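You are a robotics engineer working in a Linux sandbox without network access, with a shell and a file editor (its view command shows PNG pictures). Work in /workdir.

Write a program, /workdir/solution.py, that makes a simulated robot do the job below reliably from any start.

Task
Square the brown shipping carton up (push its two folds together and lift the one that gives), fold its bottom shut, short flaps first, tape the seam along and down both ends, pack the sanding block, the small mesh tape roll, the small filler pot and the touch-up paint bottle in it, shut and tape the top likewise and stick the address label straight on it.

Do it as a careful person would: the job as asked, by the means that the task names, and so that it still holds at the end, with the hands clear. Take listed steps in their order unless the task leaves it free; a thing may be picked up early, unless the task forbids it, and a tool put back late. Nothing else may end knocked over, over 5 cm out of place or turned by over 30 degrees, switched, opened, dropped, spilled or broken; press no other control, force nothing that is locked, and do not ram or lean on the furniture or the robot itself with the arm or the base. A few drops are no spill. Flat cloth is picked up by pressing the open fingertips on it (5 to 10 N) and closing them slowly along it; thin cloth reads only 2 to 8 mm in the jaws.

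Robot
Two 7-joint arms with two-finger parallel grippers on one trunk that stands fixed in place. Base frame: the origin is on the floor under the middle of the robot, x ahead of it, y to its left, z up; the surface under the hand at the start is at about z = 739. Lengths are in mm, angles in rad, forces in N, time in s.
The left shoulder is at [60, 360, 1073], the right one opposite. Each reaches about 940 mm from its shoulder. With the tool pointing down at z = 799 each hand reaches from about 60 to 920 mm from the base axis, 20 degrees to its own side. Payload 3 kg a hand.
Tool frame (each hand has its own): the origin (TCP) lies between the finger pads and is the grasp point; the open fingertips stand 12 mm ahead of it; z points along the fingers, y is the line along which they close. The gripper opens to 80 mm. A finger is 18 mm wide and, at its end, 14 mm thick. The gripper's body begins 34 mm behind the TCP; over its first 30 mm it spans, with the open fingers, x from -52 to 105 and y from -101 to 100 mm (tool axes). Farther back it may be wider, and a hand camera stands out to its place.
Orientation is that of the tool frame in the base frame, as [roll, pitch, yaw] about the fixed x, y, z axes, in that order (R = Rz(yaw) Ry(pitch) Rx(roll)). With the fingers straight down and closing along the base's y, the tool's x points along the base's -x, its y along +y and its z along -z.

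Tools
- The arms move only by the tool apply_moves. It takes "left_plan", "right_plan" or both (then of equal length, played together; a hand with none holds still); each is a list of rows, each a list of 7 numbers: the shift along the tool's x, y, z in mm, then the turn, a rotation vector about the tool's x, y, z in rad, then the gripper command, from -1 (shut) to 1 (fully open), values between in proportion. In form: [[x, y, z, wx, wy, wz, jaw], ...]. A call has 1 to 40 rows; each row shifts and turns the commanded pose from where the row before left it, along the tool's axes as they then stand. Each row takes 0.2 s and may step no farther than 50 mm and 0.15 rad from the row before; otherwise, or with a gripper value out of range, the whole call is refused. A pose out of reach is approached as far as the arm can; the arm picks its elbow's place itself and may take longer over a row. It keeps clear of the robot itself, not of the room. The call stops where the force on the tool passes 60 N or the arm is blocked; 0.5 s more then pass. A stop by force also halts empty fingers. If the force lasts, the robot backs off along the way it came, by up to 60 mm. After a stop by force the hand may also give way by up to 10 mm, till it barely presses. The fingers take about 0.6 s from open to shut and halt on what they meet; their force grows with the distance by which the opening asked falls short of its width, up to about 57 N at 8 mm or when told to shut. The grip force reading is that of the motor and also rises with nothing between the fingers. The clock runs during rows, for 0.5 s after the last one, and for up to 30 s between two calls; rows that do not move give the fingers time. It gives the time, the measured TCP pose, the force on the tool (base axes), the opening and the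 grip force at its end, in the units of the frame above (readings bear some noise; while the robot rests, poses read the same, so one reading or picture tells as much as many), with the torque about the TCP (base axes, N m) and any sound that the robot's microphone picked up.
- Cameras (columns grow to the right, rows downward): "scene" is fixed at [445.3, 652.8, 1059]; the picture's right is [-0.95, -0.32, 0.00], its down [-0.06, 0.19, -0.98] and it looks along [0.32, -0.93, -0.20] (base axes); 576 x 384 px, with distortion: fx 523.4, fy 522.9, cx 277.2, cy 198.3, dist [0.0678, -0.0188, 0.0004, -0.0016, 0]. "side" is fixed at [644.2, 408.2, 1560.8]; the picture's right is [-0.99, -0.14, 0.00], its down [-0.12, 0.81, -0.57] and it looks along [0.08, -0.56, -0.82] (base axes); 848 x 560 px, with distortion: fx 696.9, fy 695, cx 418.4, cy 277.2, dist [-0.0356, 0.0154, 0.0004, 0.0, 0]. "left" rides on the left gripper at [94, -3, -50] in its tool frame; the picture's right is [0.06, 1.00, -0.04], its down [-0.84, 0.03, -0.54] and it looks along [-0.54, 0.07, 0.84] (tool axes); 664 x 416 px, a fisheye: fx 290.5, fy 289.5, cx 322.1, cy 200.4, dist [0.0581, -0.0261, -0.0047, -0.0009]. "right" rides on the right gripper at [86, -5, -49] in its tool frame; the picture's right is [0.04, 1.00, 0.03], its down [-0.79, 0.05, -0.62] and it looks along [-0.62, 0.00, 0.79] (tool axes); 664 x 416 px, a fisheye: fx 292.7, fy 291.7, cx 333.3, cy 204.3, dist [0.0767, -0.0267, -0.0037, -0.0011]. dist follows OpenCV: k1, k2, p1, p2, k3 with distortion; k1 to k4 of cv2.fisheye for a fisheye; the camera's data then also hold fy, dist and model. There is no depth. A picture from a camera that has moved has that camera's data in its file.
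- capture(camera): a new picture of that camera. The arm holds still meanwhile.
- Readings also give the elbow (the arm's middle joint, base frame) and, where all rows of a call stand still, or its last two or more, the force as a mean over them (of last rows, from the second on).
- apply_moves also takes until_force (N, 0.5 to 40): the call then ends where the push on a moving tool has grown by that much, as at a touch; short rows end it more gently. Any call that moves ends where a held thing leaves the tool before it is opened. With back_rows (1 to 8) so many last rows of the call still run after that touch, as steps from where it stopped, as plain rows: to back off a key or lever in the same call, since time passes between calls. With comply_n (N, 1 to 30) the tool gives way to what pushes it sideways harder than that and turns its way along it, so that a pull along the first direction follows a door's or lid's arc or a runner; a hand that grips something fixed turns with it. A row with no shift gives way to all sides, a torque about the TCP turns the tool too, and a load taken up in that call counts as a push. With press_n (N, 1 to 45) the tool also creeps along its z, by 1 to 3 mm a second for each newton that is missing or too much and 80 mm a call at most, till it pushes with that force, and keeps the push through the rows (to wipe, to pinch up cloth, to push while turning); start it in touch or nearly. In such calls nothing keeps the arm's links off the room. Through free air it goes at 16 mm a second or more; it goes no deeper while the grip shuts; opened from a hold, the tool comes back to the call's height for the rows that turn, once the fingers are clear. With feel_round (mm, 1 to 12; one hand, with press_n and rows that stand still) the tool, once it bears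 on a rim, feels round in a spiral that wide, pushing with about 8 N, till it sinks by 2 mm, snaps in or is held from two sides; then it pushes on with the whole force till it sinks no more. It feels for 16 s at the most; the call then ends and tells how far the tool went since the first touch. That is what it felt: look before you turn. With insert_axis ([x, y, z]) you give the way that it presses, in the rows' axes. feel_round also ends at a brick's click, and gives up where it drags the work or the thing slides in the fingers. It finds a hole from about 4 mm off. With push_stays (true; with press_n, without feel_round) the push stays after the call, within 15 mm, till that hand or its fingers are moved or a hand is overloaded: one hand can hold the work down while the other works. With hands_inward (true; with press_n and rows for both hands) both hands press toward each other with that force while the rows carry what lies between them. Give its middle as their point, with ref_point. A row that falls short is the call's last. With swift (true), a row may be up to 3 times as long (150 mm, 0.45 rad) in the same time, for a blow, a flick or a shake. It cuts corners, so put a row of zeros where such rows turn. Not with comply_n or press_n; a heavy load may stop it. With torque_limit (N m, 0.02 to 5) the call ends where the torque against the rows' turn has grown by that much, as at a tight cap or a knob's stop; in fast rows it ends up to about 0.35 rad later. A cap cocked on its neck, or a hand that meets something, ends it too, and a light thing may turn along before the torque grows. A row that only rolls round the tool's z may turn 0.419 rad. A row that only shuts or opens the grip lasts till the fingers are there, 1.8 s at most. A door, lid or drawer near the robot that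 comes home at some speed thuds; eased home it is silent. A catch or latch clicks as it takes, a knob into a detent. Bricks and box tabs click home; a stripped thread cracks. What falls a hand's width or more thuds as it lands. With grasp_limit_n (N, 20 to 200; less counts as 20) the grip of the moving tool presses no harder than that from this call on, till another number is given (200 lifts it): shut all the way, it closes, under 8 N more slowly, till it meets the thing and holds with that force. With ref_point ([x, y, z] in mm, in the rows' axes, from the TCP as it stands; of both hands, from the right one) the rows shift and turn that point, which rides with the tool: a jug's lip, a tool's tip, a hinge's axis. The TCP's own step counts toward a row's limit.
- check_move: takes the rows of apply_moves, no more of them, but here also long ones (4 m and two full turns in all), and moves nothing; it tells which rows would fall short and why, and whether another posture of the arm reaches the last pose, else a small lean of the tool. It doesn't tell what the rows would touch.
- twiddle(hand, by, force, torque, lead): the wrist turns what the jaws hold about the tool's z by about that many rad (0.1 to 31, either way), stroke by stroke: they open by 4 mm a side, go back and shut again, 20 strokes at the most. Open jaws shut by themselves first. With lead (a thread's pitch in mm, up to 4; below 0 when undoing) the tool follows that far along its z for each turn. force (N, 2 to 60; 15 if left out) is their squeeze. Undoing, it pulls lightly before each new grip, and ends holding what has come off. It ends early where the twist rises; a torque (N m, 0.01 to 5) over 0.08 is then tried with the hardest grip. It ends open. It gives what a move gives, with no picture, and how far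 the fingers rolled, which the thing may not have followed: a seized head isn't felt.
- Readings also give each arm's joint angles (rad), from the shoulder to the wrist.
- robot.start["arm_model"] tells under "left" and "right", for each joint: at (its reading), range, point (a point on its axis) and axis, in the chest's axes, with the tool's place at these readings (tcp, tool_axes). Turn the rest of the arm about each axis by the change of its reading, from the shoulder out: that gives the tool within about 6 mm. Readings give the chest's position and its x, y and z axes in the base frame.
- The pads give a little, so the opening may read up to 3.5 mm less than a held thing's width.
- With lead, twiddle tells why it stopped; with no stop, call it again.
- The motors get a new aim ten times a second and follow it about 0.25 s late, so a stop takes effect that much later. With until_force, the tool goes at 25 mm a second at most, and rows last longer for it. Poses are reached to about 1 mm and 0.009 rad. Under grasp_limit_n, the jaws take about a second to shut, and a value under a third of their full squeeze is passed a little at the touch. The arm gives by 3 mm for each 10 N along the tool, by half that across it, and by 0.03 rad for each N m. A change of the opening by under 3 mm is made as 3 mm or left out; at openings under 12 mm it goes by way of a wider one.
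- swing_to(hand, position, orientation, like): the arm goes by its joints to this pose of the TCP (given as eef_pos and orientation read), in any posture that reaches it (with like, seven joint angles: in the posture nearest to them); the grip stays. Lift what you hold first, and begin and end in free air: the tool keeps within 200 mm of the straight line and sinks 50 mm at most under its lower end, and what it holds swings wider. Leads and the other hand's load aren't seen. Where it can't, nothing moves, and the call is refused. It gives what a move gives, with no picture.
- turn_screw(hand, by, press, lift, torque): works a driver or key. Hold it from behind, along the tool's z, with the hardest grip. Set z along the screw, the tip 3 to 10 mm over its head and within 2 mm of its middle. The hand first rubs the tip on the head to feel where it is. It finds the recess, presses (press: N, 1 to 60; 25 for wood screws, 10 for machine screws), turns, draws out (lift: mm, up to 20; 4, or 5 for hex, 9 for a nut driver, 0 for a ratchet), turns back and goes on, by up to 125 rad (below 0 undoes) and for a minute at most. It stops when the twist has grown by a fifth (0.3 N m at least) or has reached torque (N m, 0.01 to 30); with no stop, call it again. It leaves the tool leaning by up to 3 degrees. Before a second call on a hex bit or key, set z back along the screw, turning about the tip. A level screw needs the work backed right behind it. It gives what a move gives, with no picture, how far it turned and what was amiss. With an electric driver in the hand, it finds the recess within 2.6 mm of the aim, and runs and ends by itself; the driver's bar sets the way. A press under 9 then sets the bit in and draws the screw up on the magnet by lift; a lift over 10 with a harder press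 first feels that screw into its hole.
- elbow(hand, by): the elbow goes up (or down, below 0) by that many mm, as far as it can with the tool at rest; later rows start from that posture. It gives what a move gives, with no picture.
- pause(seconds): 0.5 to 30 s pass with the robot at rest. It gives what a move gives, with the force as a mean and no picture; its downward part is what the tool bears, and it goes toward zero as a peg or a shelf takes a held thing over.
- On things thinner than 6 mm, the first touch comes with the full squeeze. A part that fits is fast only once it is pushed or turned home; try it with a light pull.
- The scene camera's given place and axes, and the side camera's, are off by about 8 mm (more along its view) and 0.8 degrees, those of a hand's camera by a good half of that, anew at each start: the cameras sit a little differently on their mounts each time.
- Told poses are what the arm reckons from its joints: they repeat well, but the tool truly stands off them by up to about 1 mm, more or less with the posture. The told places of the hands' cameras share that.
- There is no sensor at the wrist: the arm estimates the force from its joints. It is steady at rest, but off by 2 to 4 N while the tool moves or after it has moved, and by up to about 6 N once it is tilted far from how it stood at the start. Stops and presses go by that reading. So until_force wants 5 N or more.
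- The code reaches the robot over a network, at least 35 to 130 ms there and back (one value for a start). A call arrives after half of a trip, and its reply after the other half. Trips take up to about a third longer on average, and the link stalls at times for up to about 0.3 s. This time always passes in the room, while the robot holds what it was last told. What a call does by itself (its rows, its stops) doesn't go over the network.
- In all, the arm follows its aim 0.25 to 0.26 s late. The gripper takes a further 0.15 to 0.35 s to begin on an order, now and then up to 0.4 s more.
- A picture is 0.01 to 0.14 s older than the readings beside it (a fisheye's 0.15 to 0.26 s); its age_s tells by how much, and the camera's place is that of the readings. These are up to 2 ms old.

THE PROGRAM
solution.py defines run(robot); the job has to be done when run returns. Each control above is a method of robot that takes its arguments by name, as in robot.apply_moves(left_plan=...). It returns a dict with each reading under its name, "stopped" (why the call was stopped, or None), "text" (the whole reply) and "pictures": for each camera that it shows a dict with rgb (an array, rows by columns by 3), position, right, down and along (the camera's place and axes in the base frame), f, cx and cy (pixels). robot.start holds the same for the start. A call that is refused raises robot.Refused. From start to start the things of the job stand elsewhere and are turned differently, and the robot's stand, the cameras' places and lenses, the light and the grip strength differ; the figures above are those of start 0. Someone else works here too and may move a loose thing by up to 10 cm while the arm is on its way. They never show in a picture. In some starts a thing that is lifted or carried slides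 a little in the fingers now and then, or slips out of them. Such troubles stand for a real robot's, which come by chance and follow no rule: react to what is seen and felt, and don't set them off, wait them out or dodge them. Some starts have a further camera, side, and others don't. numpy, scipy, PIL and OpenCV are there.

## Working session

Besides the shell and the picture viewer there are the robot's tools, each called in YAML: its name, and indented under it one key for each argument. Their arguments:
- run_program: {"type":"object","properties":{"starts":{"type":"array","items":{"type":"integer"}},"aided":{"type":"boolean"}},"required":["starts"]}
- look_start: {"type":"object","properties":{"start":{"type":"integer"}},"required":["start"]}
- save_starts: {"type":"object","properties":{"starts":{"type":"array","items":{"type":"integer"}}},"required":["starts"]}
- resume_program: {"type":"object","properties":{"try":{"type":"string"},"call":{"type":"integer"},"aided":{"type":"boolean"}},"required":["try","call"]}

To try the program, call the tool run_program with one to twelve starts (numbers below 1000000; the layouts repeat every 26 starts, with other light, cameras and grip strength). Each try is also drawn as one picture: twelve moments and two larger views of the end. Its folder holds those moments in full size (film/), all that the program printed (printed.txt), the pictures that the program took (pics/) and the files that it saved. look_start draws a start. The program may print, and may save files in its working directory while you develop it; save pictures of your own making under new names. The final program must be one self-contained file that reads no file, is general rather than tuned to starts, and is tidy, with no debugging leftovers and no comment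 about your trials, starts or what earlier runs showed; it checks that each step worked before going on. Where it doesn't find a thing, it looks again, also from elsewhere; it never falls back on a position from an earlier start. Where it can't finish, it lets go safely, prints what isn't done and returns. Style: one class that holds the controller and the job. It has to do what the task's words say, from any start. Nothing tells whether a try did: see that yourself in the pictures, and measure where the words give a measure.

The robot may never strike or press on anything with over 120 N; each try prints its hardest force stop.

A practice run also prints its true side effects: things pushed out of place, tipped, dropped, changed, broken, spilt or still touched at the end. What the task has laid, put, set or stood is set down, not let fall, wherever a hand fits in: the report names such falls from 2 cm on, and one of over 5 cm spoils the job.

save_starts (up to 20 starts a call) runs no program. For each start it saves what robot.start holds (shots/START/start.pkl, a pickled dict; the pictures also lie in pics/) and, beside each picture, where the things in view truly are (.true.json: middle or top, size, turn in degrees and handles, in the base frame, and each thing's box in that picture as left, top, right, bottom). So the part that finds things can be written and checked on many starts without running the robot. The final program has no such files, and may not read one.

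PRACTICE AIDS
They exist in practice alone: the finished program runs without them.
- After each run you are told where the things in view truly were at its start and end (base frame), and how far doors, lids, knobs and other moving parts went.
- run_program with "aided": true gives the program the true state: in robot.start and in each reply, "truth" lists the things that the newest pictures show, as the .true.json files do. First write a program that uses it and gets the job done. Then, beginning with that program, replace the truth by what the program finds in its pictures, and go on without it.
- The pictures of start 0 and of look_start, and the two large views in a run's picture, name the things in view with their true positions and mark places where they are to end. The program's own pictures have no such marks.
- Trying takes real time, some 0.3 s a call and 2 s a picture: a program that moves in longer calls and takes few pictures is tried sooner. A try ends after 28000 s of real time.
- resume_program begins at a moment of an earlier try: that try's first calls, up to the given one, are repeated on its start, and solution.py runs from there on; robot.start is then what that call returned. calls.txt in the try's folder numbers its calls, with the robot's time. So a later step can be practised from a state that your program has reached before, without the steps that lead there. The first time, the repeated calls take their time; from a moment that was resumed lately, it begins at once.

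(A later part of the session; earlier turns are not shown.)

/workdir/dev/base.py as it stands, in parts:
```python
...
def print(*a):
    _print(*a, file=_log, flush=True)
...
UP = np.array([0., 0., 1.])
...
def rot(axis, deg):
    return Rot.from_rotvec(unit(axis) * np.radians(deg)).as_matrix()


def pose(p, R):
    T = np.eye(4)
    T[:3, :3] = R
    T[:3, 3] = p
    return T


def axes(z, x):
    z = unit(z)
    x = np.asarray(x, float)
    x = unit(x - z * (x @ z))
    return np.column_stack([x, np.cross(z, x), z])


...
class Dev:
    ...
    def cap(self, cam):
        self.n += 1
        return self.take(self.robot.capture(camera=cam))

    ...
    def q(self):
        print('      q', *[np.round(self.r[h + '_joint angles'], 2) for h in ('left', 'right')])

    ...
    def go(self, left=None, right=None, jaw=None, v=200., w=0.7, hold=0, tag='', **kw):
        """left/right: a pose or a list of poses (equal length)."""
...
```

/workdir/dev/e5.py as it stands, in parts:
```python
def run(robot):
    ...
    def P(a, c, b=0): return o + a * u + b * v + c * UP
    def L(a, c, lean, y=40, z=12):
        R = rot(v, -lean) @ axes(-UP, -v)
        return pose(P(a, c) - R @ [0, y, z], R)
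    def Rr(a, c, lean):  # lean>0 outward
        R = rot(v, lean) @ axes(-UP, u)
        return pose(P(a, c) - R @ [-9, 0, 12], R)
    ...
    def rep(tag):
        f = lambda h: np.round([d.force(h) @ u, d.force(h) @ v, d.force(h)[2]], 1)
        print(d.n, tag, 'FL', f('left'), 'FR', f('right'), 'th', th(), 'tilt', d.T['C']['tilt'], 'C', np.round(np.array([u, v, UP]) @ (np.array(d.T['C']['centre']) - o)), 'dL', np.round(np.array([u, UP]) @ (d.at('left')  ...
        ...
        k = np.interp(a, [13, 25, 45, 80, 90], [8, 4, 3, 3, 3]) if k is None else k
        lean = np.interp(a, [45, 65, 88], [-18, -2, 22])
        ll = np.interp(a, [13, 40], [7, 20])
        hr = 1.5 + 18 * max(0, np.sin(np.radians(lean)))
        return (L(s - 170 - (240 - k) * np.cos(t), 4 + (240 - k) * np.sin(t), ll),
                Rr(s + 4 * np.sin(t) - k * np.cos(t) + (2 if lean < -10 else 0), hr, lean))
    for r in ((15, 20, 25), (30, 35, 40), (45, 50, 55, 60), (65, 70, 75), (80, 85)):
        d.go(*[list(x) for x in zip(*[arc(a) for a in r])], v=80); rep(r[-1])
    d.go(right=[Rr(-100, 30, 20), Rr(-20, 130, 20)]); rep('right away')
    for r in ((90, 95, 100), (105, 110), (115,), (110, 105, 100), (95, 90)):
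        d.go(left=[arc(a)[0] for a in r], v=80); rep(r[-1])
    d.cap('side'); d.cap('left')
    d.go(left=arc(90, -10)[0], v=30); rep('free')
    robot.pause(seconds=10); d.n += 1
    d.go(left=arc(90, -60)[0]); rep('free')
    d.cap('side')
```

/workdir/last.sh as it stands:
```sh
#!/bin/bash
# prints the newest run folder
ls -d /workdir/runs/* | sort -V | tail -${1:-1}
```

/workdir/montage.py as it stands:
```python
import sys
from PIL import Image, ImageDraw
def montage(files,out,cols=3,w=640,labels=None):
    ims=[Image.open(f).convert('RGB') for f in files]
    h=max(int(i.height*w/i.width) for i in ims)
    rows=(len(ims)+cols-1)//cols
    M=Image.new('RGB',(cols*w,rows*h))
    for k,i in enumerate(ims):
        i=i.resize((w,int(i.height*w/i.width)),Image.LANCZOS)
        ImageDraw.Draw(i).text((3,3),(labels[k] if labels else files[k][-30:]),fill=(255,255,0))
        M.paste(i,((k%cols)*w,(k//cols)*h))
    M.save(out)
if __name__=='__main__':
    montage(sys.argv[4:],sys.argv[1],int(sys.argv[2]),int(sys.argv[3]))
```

View /tmp/m.jpg

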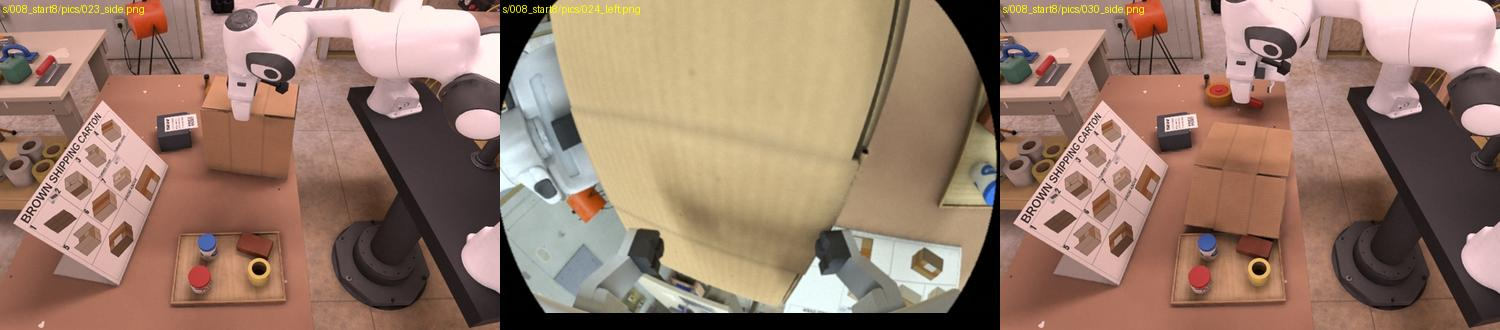

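```bash
cd /workdir
python3 - <<'E'
s=open('dev/e5.py').read()
a=s.index("    d.go(right=[Rr(-100")
s=s[:a]+'''    d.go(right=[Rr(-100, 30, 20), Rr(-70, 130, 20), Rr(-70, 275, 15)]); rep('right away')
    d.go(left=L(-120 - 170 - 21, 4 + 237, 50)); rep('lean')
    def top(a, k=3):
        t = np.radians(a)
        R = rot(v, 12) @ axes(-UP, u)
        return pose(P(-120 - 25 - 240 * np.cos(t), 8 - k + 240 * np.sin(t)) - R @ [9, 0, 12], R)
    d.go(right=[top(90, -25), top(90)], v=60); rep('top')
    d.go(left=[L(-120 - 170 - 21, 4 + 257, 50), L(-120 - 170 - 70, 4 + 257, 80)]); rep('left off')
    for r in ((95, 100, 105, 110), (115, 120, 125), (120, 115, 110, 105, 100, 95, 90)):
        d.go(right=[top(a) for a in r], v=80); rep(r[-1])
    c = P(-120 - 85, 0)
    def clamp(s, a, out, h=140, b=135.5):
        R = rot(u, -a) @ axes(v * np.cos(np.radians(68)) - s * u * np.sin(np.radians(68)), -v)
        t = np.radians(a)
        return pose(c + s * u * (89 + out) + UP * (h * np.cos(t) + b * np.sin(t) + 4 * min(1, 4 * np.sin(2 * t))) + v * 20 * a / 90 - R @ [9, 0, 12], R)
    d.go(left=[clamp(-1, 0, 50), clamp(-1, 0, 0)], jaw={'left': 60}); rep('left clamp'); d.q()
    d.go(right=[top(90, -30), Rr(-60, 275, 15)]); rep('right off')
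    d.go(right=[clamp(1, 0, 50), clamp(1, 0, 3)], jaw={'right': 60}); rep('right clamp'); d.q()
    d.go(clamp(-1, 0, -4), clamp(1, 0, -4), v=30); rep('squeeze')
    d.cap('side')
    A = range(10, 91, 10)
    d.go([clamp(-1, a, -4) for a in A], [clamp(1, a, -4) for a in A]); rep('tipped'); d.q()
    d.go(clamp(-1, 90, 30), clamp(1, 90, 30), v=50); rep('open')
    d.cap('side')
    for k, t in d.T.items():
        if k[0] == 'C': print(k, {a: b for a, b in t.items() if a in ('centre', 'pivot', 'now', 'n', 'top', 'foot_top_z')})
'''
open('dev/e5.py','w').write(s)
E
cat dev/base.py dev/e5.py > solution.py
```

```text
(no output)
```

run_program:
  starts: [8]
  aided: true

```text
start 8: the program ran to its end; ended at 48 s after 27 calls; force stops 0; side effects: none; picture: runs/009_start8/film.png
truly, at the start (base frame, mm): brown shipping carton middle [670.0, -77.0, 737.0], turned -107.0 degrees; sanding block middle [687.0, 216.0, 754.0], turned 61.0 degrees; brown shipping carton inside top [628.0, -64.0, 824.0], turned -107.0 degrees; small mesh tape roll middle [688.0, 297.0, 765.0], turned -178.0 degrees; small filler pot middle [836.0, 300.0, 767.0], turned -134.0 degrees; touch-up paint bottle middle [812.0, 216.0, 775.0], turned 78.0 degrees; address label middle [884.0, -267.0, 810.0], turned -86.0 degrees; brown shipping carton back bottom flap middle [530.0, -211.0, 747.0], turned to 0.0 degrees (shut 90.0, open 0.0); touch-up goods board middle [763.0, 259.0, 741.0], turned -96.0 degrees; brown shipping carton back wall middle [620.0, -239.0, 747.0], turned to 178.0 degrees (shut 90.0, open 0.0); brown shipping carton left bottom flap middle [595.0, -17.0, 744.0], turned to 0.0 degrees (shut 90.0, open 0.0); brown shipping carton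 back top flap middle [710.0, -267.0, 747.0], turned to 0.0 degrees (shut 90.0, open 0.0); brown shipping carton front bottom flap middle [581.0, -49.0, 737.0], turned to 0.0 degrees (shut 90.0, open 0.0); brown shipping carton left wall middle [681.0, -43.0, 744.0], turned to 2.0 degrees (shut 90.0, open 0.0); brown shipping carton front top flap middle [760.0, -105.0, 737.0], turned to 0.0 degrees (shut 90.0, open 0.0); red tape gun middle [702.0, -464.0, 764.0], turned -39.0 degrees
truly, at the end (base frame, mm): brown shipping carton middle [694.0, -5.0, 737.0], turned -107.0 degrees; sanding block middle [687.0, 216.0, 754.0], turned 61.0 degrees; brown shipping carton inside top [651.0, 8.0, 824.0], turned -107.0 degrees; small mesh tape roll middle [688.0, 297.0, 765.0], turned -178.0 degrees; small filler pot middle [836.0, 300.0, 767.0], turned -134.0 degrees; touch-up paint bottle middle [812.0, 216.0, 775.0], turned 78.0 degrees; address label middle [884.0, -267.0, 810.0], turned -86.0 degrees; brown shipping carton left wall middle [705.0, 31.0, 760.0], turned to 12.9 degrees (shut 90.0, open 0.0); brown shipping carton right wall middle [635.0, -200.0, 756.0], turned to 12.9 degrees (shut 90.0, open 0.0); brown shipping carton left top flap middle [791.0, 5.0, 759.0], turned to 0.5 degrees (shut 90.0, open 0.0); brown shipping carton front top flap middle [784.0, -32.0, 737.0], turned to 0.0 degrees (shut 90.0, open 0.0); brown shipping carton back wall middle [646.0, -164.0, 779.0], turned to 167.1 degrees (shut 90.0, open 0.0); brown shipping carton right top flap middle [721.0, -226.0, 756.0], turned to 0.0 degrees (shut 90.0, open 0.0); brown shipping carton left bottom flap middle [619.0, 57.0, 759.0], turned to 0.5 degrees (shut 90.0, open 0.0);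 brown shipping carton back top flap middle [736.0, -191.0, 779.0], turned to 0.1 degrees (shut 90.0, open 0.0); brown shipping carton front bottom flap middle [604.0, 22.0, 737.0], turned to 0.0 degrees (shut 90.0, open 0.0)
truly, parts that move: brown shipping carton back bottom flap turns from 90 (shut) to 0 (open) degrees: 0 at the start, 0 to 0 on the way, 0 at the end; brown shipping carton back wall turns from 90 (shut) to 0 (open) degrees: 178 at the start, 89.4 to 178 on the way, 167.1 at the end; brown shipping carton left bottom flap turns from 90 (shut) to 0 (open) degrees: 0 at the start, 0 to 0.5 on the way, 0.5 at the end; brown shipping carton back top flap turns from 90 (shut) to 0 (open) degrees: 0 at the start, 0 to 0.1 on the way, 0.1 at the end; brown shipping carton front bottom flap turns from 90 (shut) to 0 (open) degrees: 0 at the start, 0 to 0 on the way, 0 at the end; brown shipping carton left wall turns from 90 (shut) to 0 (open) degrees: 2 at the start, 2 to 90.6 on the way, 12.9 at the end; brown shipping carton front top flap turns from 90 (shut) to 0 (open) degrees: 0 at the start, 0 to 0 on the way, 0 at the end; brown shipping carton left top flap turns from 90 (shut) to 0 (open) degrees: 0 at the start, 0 to 0.5 on the way, 0.5 at the end
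```

```bash
cd /workdir; R=$(./last.sh); grep -v MISS $R/log.txt | tail -n +12| cut -c1-200; python3 montage.py /tmp/m.jpg 2 600 $(ls $R/pics/*.png | tail -2)
```

```text
12 85 FL [-0.8 -1.   5.7] FR [ 1.3  1.2 -1. ] th 89.9 tilt 90 C [-314.    1.  124.] dL [-1.5  3.7] dR [-0.4  0.7] 
13 right away FL [-0.6 -1.7  6.1] FR [-1.4  0.3  0.8] th 90.2 tilt 90 C [-314.   -0.  124.] dL [-0.4  4.1] dR [-0.4  0.1] 
14 lean FL [-0.9 -2.4  8.2] FR [-1.3 -0.8 -0.3] th 90.6 tilt 91 C [-313.    0.  124.] dL [-0.2  4.4] dR [-0.6 -0.2] 
15 top FL [-1.2 -1.9 -1. ] FR [-1.3  0.3  0.4] th 28.7 tilt 0 C [-313.   -1.    2.] dL [-0.8  0.4] dR [-0.9 -0.2] 
16 left off FL [-0.6 -2.4 -0.7] FR [-1.3 -1.1 -2.6] th 28.7 tilt 0 C [-313.   -1.    2.] dL [-0.8  0.8] dR [-0.9  0.1] 
17 110 FL [-0.2 -2.4 -0.1] FR [-1.5 -0.9 -0.1] th 28.7 tilt 0 C [-313.   -1.    2.] dL [-0.8  0.7] dR [-0.4 -0.3] 
18 125 FL [-0.6 -2.6  0.1] FR [-1.1 -0.  -1.3] th 28.7 tilt 0 C [-313.   -1.    2.] dL [-0.8  0.6] dR [-1.  -0.6] 
19 90 FL [-0.8 -2.4 -0.7] FR [-0.6  1.1 -2.4] th 28.7 tilt 0 C [-313.   -1.    2.] dL [-0.7  0.7] dR [-0.5 -0.6] 
20 left clamp FL [-1.3 -1.9 -0.8] FR [-1.7  0.3 -2. ] th 21.2 tilt 0 C [-307.   -1.    2.] dL [-1.   0.1] dR [-0.6 -0.6] 
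      q [-0.28  1.18  0.89  1.6   1.34  0.77 -1.02] [-0.73  0.28  0.99  2.11 -0.07  0.77 -1.  ]
21 right off FL [-0.4 -2.9 -0.9] FR [-0.6  1.6 -0.8] th 21.2 tilt 0 C [-307.   -1.    2.] dL [-0.6  0.3] dR [-0.3  0.6] 
22 right clamp FL [-0.5 -1.7 -0.8] FR [ 2.6  0.5 -3.1] th 14.0 tilt 0 C [-357.    1.    2.] dL [0.4 0.5] dR [-0.4 -0.9] 
      q [-0.28  1.18  0.89  1.6   1.34  0.77 -1.02] [-1.18  1.02  1.06  2.28  1.74  0.72 -1.57]
23 squeeze FL [-1.9 -1.9  0.2] FR [ 2.2  2.1 -4.9] th 12.9 tilt 0 C [-366.    2.    2.] dL [-0.5  0.5] dR [-0.8 -0.3] 
25 tipped FL [-0.4 -2.1 -0.2] FR [-0.2  1.  -1.6] th 12.9 tilt 0 C [-366.    2.    2.] dL [0.  0.7] dR [-0.7  0.1] 
      q [0.06 1.08 0.49 1.26 0.91 1.06 1.03] [-0.94  0.78  0.93  2.15  1.12  0.66  0.67]
26 open FL [-0.  -2.7 -0.3] FR [-1.  -1.1 -2.5] th 12.9 tilt 0 C [-366.    2.    2.] dL [-0.2  0.9] dR [-0.8  0.3] 
C {'centre': [694.0, -5.0, 737.0], 'foot_top_z': [735.0, 739.0], 'n': 27}
C inside {'top': [651.0, 8.0, 824.0], 'n': 27}
C back bottom flap {'centre': [556.0, -137.0, 779.0], 'pivot': [598.0, -149.0, 779.0], 'now': 0.0, 'n': 27}
C back wall {'centre': [646.0, -164.0, 779.0], 'pivot': [612.0, -279.0, 777.0], 'now': 167.1, 'n': 27}
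C left bottom flap {'centre': [619.0, 57.0, 759.0], 'pivot': [660.0, 44.0, 760.0], 'now': 0.5, 'n': 27}
C back top flap {'centre': [736.0, -191.0, 779.0], 'pivot': [695.0, -179.0, 779.0], 'now': 0.1, 'n': 27}
C front bottom flap {'centre': [604.0, 22.0, 737.0], 'pivot': [645.0, 9.0, 737.0], 'now': 0.0, 'n': 27}
C left wall {'centre': [705.0, 31.0, 760.0], 'pivot': [681.0, -49.0, 777.0], 'now': 12.9, 'n': 27}
C front top flap {'centre': [784.0, -32.0, 737.0], 'pivot': [742.0, -20.0, 737.0], 'now': 0.0, 'n': 27}
C left top flap {'centre': [791.0, 5.0, 759.0], 'pivot': [749.0, 17.0, 760.0], 'now': 0.5, 'n': 27}
```

View /tmp/m.jpg

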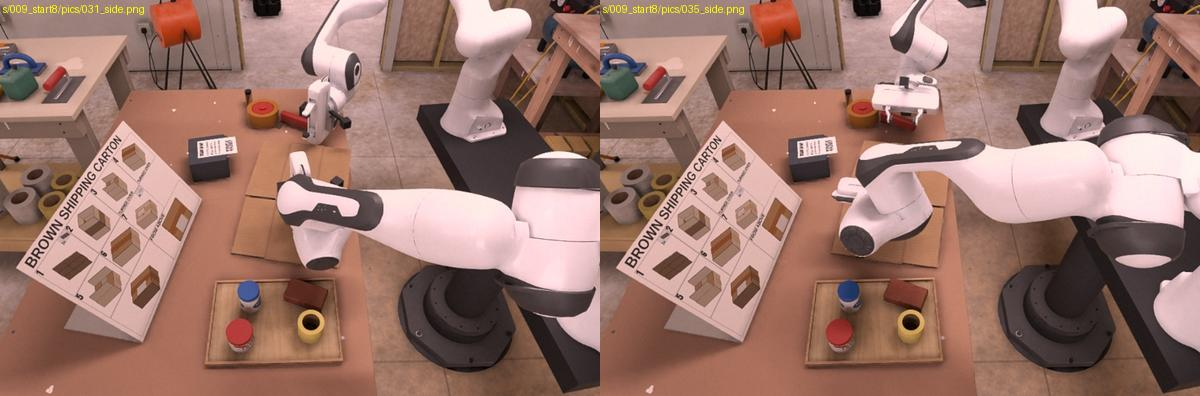

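```bash
cd /workdir && ls && cat dev/base.py && cat dev/e5.py
```

```text
dev
last.sh
montage.py
pics
runs
shots
solution.py
start0
import time
import numpy as np
import cv2
from scipy.spatial.transform import Rotation as Rot

_log = open('log.txt', 'w')
_print = print
def print(*a):
    _print(*a, file=_log, flush=True)
np.set_printoptions(precision=2, suppress=True, linewidth=200)
UP = np.array([0., 0., 1.])


def unit(v):
    v = np.asarray(v, float)
    return v / np.linalg.norm(v)


def rot(axis, deg):
    return Rot.from_rotvec(unit(axis) * np.radians(deg)).as_matrix()


def pose(p, R):
    T = np.eye(4)
    T[:3, :3] = R
    T[:3, 3] = p
    return T


def axes(z, x):
    z = unit(z)
    x = np.asarray(x, float)
    x = unit(x - z * (x @ z))
    return np.column_stack([x, np.cross(z, x), z])


def between(A, B, s):
    w = Rot.from_matrix(A[:3, :3].T @ B[:3, :3]).as_rotvec()
    return pose(A[:3, 3] * (1 - s) + B[:3, 3] * s, A[:3, :3] @ Rot.from_rotvec(w * s).as_matrix())


class Dev:
    def __init__(self, robot):
        self.robot = robot
        self.r = robot.start
        self.T = {}
        self.jaw = {h: self.r[h + '_finger_gap'] for h in ('left', 'right')}
        for h in self.jaw:
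            if self.r[h + '_finger_force'] > 15: self.jaw[h] = 0
        self.n = 0
        self.take(robot.start)
        self.cmd = {h: self.at(h) for h in self.jaw}

    def take(self, r):
        if 'left_eef_pos' in r:
            self.r = r
        tr = r.get('truth')
        if tr:
            if isinstance(tr, dict): tr = tr.get('things', tr)
            for t in tr:
                t['n'] = self.n
                self.T[t['name'].replace('brown shipping carton', 'C')] = t
        return r

    def at(self, h):
        return pose(self.r[h + '_eef_pos'], Rot.from_euler('xyz', self.r[h + '_orientation']).as_matrix())

    def force(self, h):
        return np.array(self.r[h + '_contact_force'])

    def cap(self, cam):
        self.n += 1
        return self.take(self.robot.capture(camera=cam))

    def show(self, tag=''):
        r = self.r
        print('[%d] %s t=%.1f %s' % (self.n, tag, r['time_s'], (r['stopped'] or '')[:90]), *['| %s %s F %s gap %s' % (h[0], np.round(r[h + '_eef_pos']), r[h + '_contact_force'], r[h + '_finger_gap']) for h in ('left', 'right')])

    def q(self):
        print('      q', *[np.round(self.r[h + '_joint angles'], 2) for h in ('left', 'right')])

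    def state(self):
        s = []
        for k, t in sorted(self.T.items()):
            if t['n'] != self.n: continue
            if 'now' in t: s.append('%s=%s' % (''.join(w[:2] for w in k.split()[1:3]), t['now']))
            elif k == 'C': s.append('C %s yaw %s tilt %s' % (t['centre'], t['yaw'], t['tilt']))
        print('      TRUE', ' '.join(s))

    def go(self, left=None, right=None, jaw=None, v=200., w=0.7, hold=0, tag='', **kw):
        """left/right: a pose or a list of poses (equal length)."""
        ways = {h: (p if isinstance(p, list) else [p]) for h, p in (('left', left), ('right', right)) if p is not None}
        if jaw:
            self.jaw.update(jaw)
            for h in jaw:
                if h not in ways: ways[h] = [self.cmd[h]] * max([1] + [len(x) for x in ways.values()])
        rows = {h: [] for h in ways}
        cur = {h: self.cmd[h] for h in ways}
        for i in range(len(next(iter(ways.values())))):
            n = 1
            for h in ways:
                D = np.linalg.inv(cur[h]) @ ways[h][i]
                n = max(n, int(np.ceil(np.linalg.norm(D[:3, 3]) / min(49, v * .2) - 1e-6)), int(np.ceil(Rot.from_matrix(D[:3, :3]).magnitude() / min(.149, w * .2) - 1e-6)))
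            for h in ways:
                A = P = cur[h]
                for k in range(1, n + 1):
                    Q = between(A, ways[h][i], k / n)
                    D = np.linalg.inv(P) @ Q
                    rows[h].append([float(x) for x in (*D[:3, 3], *Rot.from_matrix(D[:3, :3]).as_rotvec(), np.clip(self.jaw[h] / 40 - 1, -1, 1))])
                    P = Q
                cur[h] = P
        for h in rows:
            rows[h] += [[0, 0, 0, 0, 0, 0, rows[h][-1][6]]] * hold
        N = len(next(iter(rows.values())))
        for a in range(0, N, 40):
            self.n += 1
            r = self.take(self.robot.apply_moves(**{h + '_plan': rows[h][a:a + 40] for h in rows}, **kw))
            if r['stopped']: break
        self.show(tag)
        for h in ways:
            e = self.at(h)[:3, 3] - ways[h][-1][:3, 3]
            a = Rot.from_matrix(self.at(h)[:3, :3].T @ ways[h][-1][:3, :3]).magnitude()
            if np.linalg.norm(e) > 2.5 or a > .03: print('      MISS', h, e, round(a, 3))
            self.cmd[h] = self.at(h) if r['stopped'] or np.linalg.norm(e) > 12 or a > .08 or 'press_n' in kw else ways[h][-1]
        self.state()
        return r

def run(robot):
    d = Dev(robot)
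    d.show = d.state = lambda *a: None
    C = d.T['C']
    z0 = C['foot_top_z'][0] + .5
    a = np.radians(C['yaw']); u = np.array([np.cos(a), np.sin(a), 0]); v = np.cross(UP, u)
    o = np.array(C['centre']) + 290 * u; o[2] = z0
    def P(a, c, b=0): return o + a * u + b * v + c * UP
    def L(a, c, lean, y=40, z=12):
        R = rot(v, -lean) @ axes(-UP, -v)
        return pose(P(a, c) - R @ [0, y, z], R)
    def Rr(a, c, lean):  # lean>0 outward
        R = rot(v, lean) @ axes(-UP, u)
        return pose(P(a, c) - R @ [-9, 0, 12], R)
    def th():
        t = [x for k, x in d.T.items() if k in ('C left wall', 'C right wall') and x['n'] == d.n]
        return t[0]['now'] if t else -1
    def rep(tag):
        f = lambda h: np.round([d.force(h) @ u, d.force(h) @ v, d.force(h)[2]], 1)
        print(d.n, tag, 'FL', f('left'), 'FR', f('right'), 'th', th(), 'tilt', d.T['C']['tilt'], 'C', np.round(np.array([u, v, UP]) @ (np.array(d.T['C']['centre']) - o)), 'dL', np.round(np.array([u, UP]) @ (d.at('left') - d.cmd['left'])[:3, 3], 1), 'dR', np.round(np.array([u, UP]) @ (d.at('right') - d.cmd['right'])[:3, 3], 1), (d.r['stopped'] or '')[:80])
    d.go(L(-422, 120, 7), Rr(12, 120, -18), jaw={'left': 80, 'right': 50}, tag='above'); d.q()
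    d.go([L(-420, 12, 7), L(-420, 2.5, 7)], [Rr(10, 10, -18), Rr(10, 1, -18)]); rep('down')
    for s, lift in ((4, 0), (5, 10), (7, 55), (10, 55), (12, 55), (14, 55)):
        d.go(L(-410 + s, 2.5 + lift, 7), Rr(-s + 3, 1, -18), v=40); rep('sq %d' % s)
        if th() > 5: break
    def arc(a, k=None):
        t = np.radians(a); s = -np.interp(a, [12, 30, 60], [0, 35, 120])
        k = np.interp(a, [13, 25, 45, 80, 90], [8, 4, 3, 3, 3]) if k is None else k
        lean = np.interp(a, [45, 65, 88], [-18, -2, 22])
        ll = np.interp(a, [13, 40], [7, 20])
        hr = 1.5 + 18 * max(0, np.sin(np.radians(lean)))
        return (L(s - 170 - (240 - k) * np.cos(t), 4 + (240 - k) * np.sin(t), ll),
                Rr(s + 4 * np.sin(t) - k * np.cos(t) + (2 if lean < -10 else 0), hr, lean))
    for r in ((15, 20, 25), (30, 35, 40), (45, 50, 55, 60), (65, 70, 75), (80, 85)):
        d.go(*[list(x) for x in zip(*[arc(a) for a in r])], v=80); rep(r[-1])
    d.go(right=[Rr(-100, 30, 20), Rr(-70, 130, 20), Rr(-70, 275, 15)]); rep('right away')
    d.go(left=L(-120 - 170 - 21, 4 + 237, 50)); rep('lean')
    def top(a, k=3):
        t = np.radians(a)
        R = rot(v, 12) @ axes(-UP, u)
        return pose(P(-120 - 25 - 240 * np.cos(t), 8 - k + 240 * np.sin(t)) - R @ [9, 0, 12], R)
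    d.go(right=[top(90, -25), top(90)], v=60); rep('top')
    d.go(left=[L(-120 - 170 - 21, 4 + 257, 50), L(-120 - 170 - 70, 4 + 257, 80)]); rep('left off')
    for r in ((95, 100, 105, 110), (115, 120, 125), (120, 115, 110, 105, 100, 95, 90)):
        d.go(right=[top(a) for a in r], v=80); rep(r[-1])
    c = P(-120 - 85, 0)
    def clamp(s, a, out, h=140, b=135.5):
        R = rot(u, -a) @ axes(v * np.cos(np.radians(68)) - s * u * np.sin(np.radians(68)), -v)
        t = np.radians(a)
        return pose(c + s * u * (89 + out) + UP * (h * np.cos(t) + b * np.sin(t) + 4 * min(1, 4 * np.sin(2 * t))) + v * 20 * a / 90 - R @ [9, 0, 12], R)
    d.go(left=[clamp(-1, 0, 50), clamp(-1, 0, 0)], jaw={'left': 60}); rep('left clamp'); d.q()
    d.go(right=[top(90, -30), Rr(-60, 275, 15)]); rep('right off')
    d.go(right=[clamp(1, 0, 50), clamp(1, 0, 3)], jaw={'right': 60}); rep('right clamp'); d.q()
    d.go(clamp(-1, 0, -4), clamp(1, 0, -4), v=30); rep('squeeze')
    d.cap('side')
    A = range(10, 91, 10)
    d.go([clamp(-1, a, -4) for a in A], [clamp(1, a, -4) for a in A]); rep('tipped'); d.q()
    d.go(clamp(-1, 90, 30), clamp(1, 90, 30), v=50); rep('open')
    d.cap('side')
    for k, t in d.T.items():
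        if k[0] == 'C': print(k, {a: b for a, b in t.items() if a in ('centre', 'pivot', 'now', 'n', 'top', 'foot_top_z')})
```

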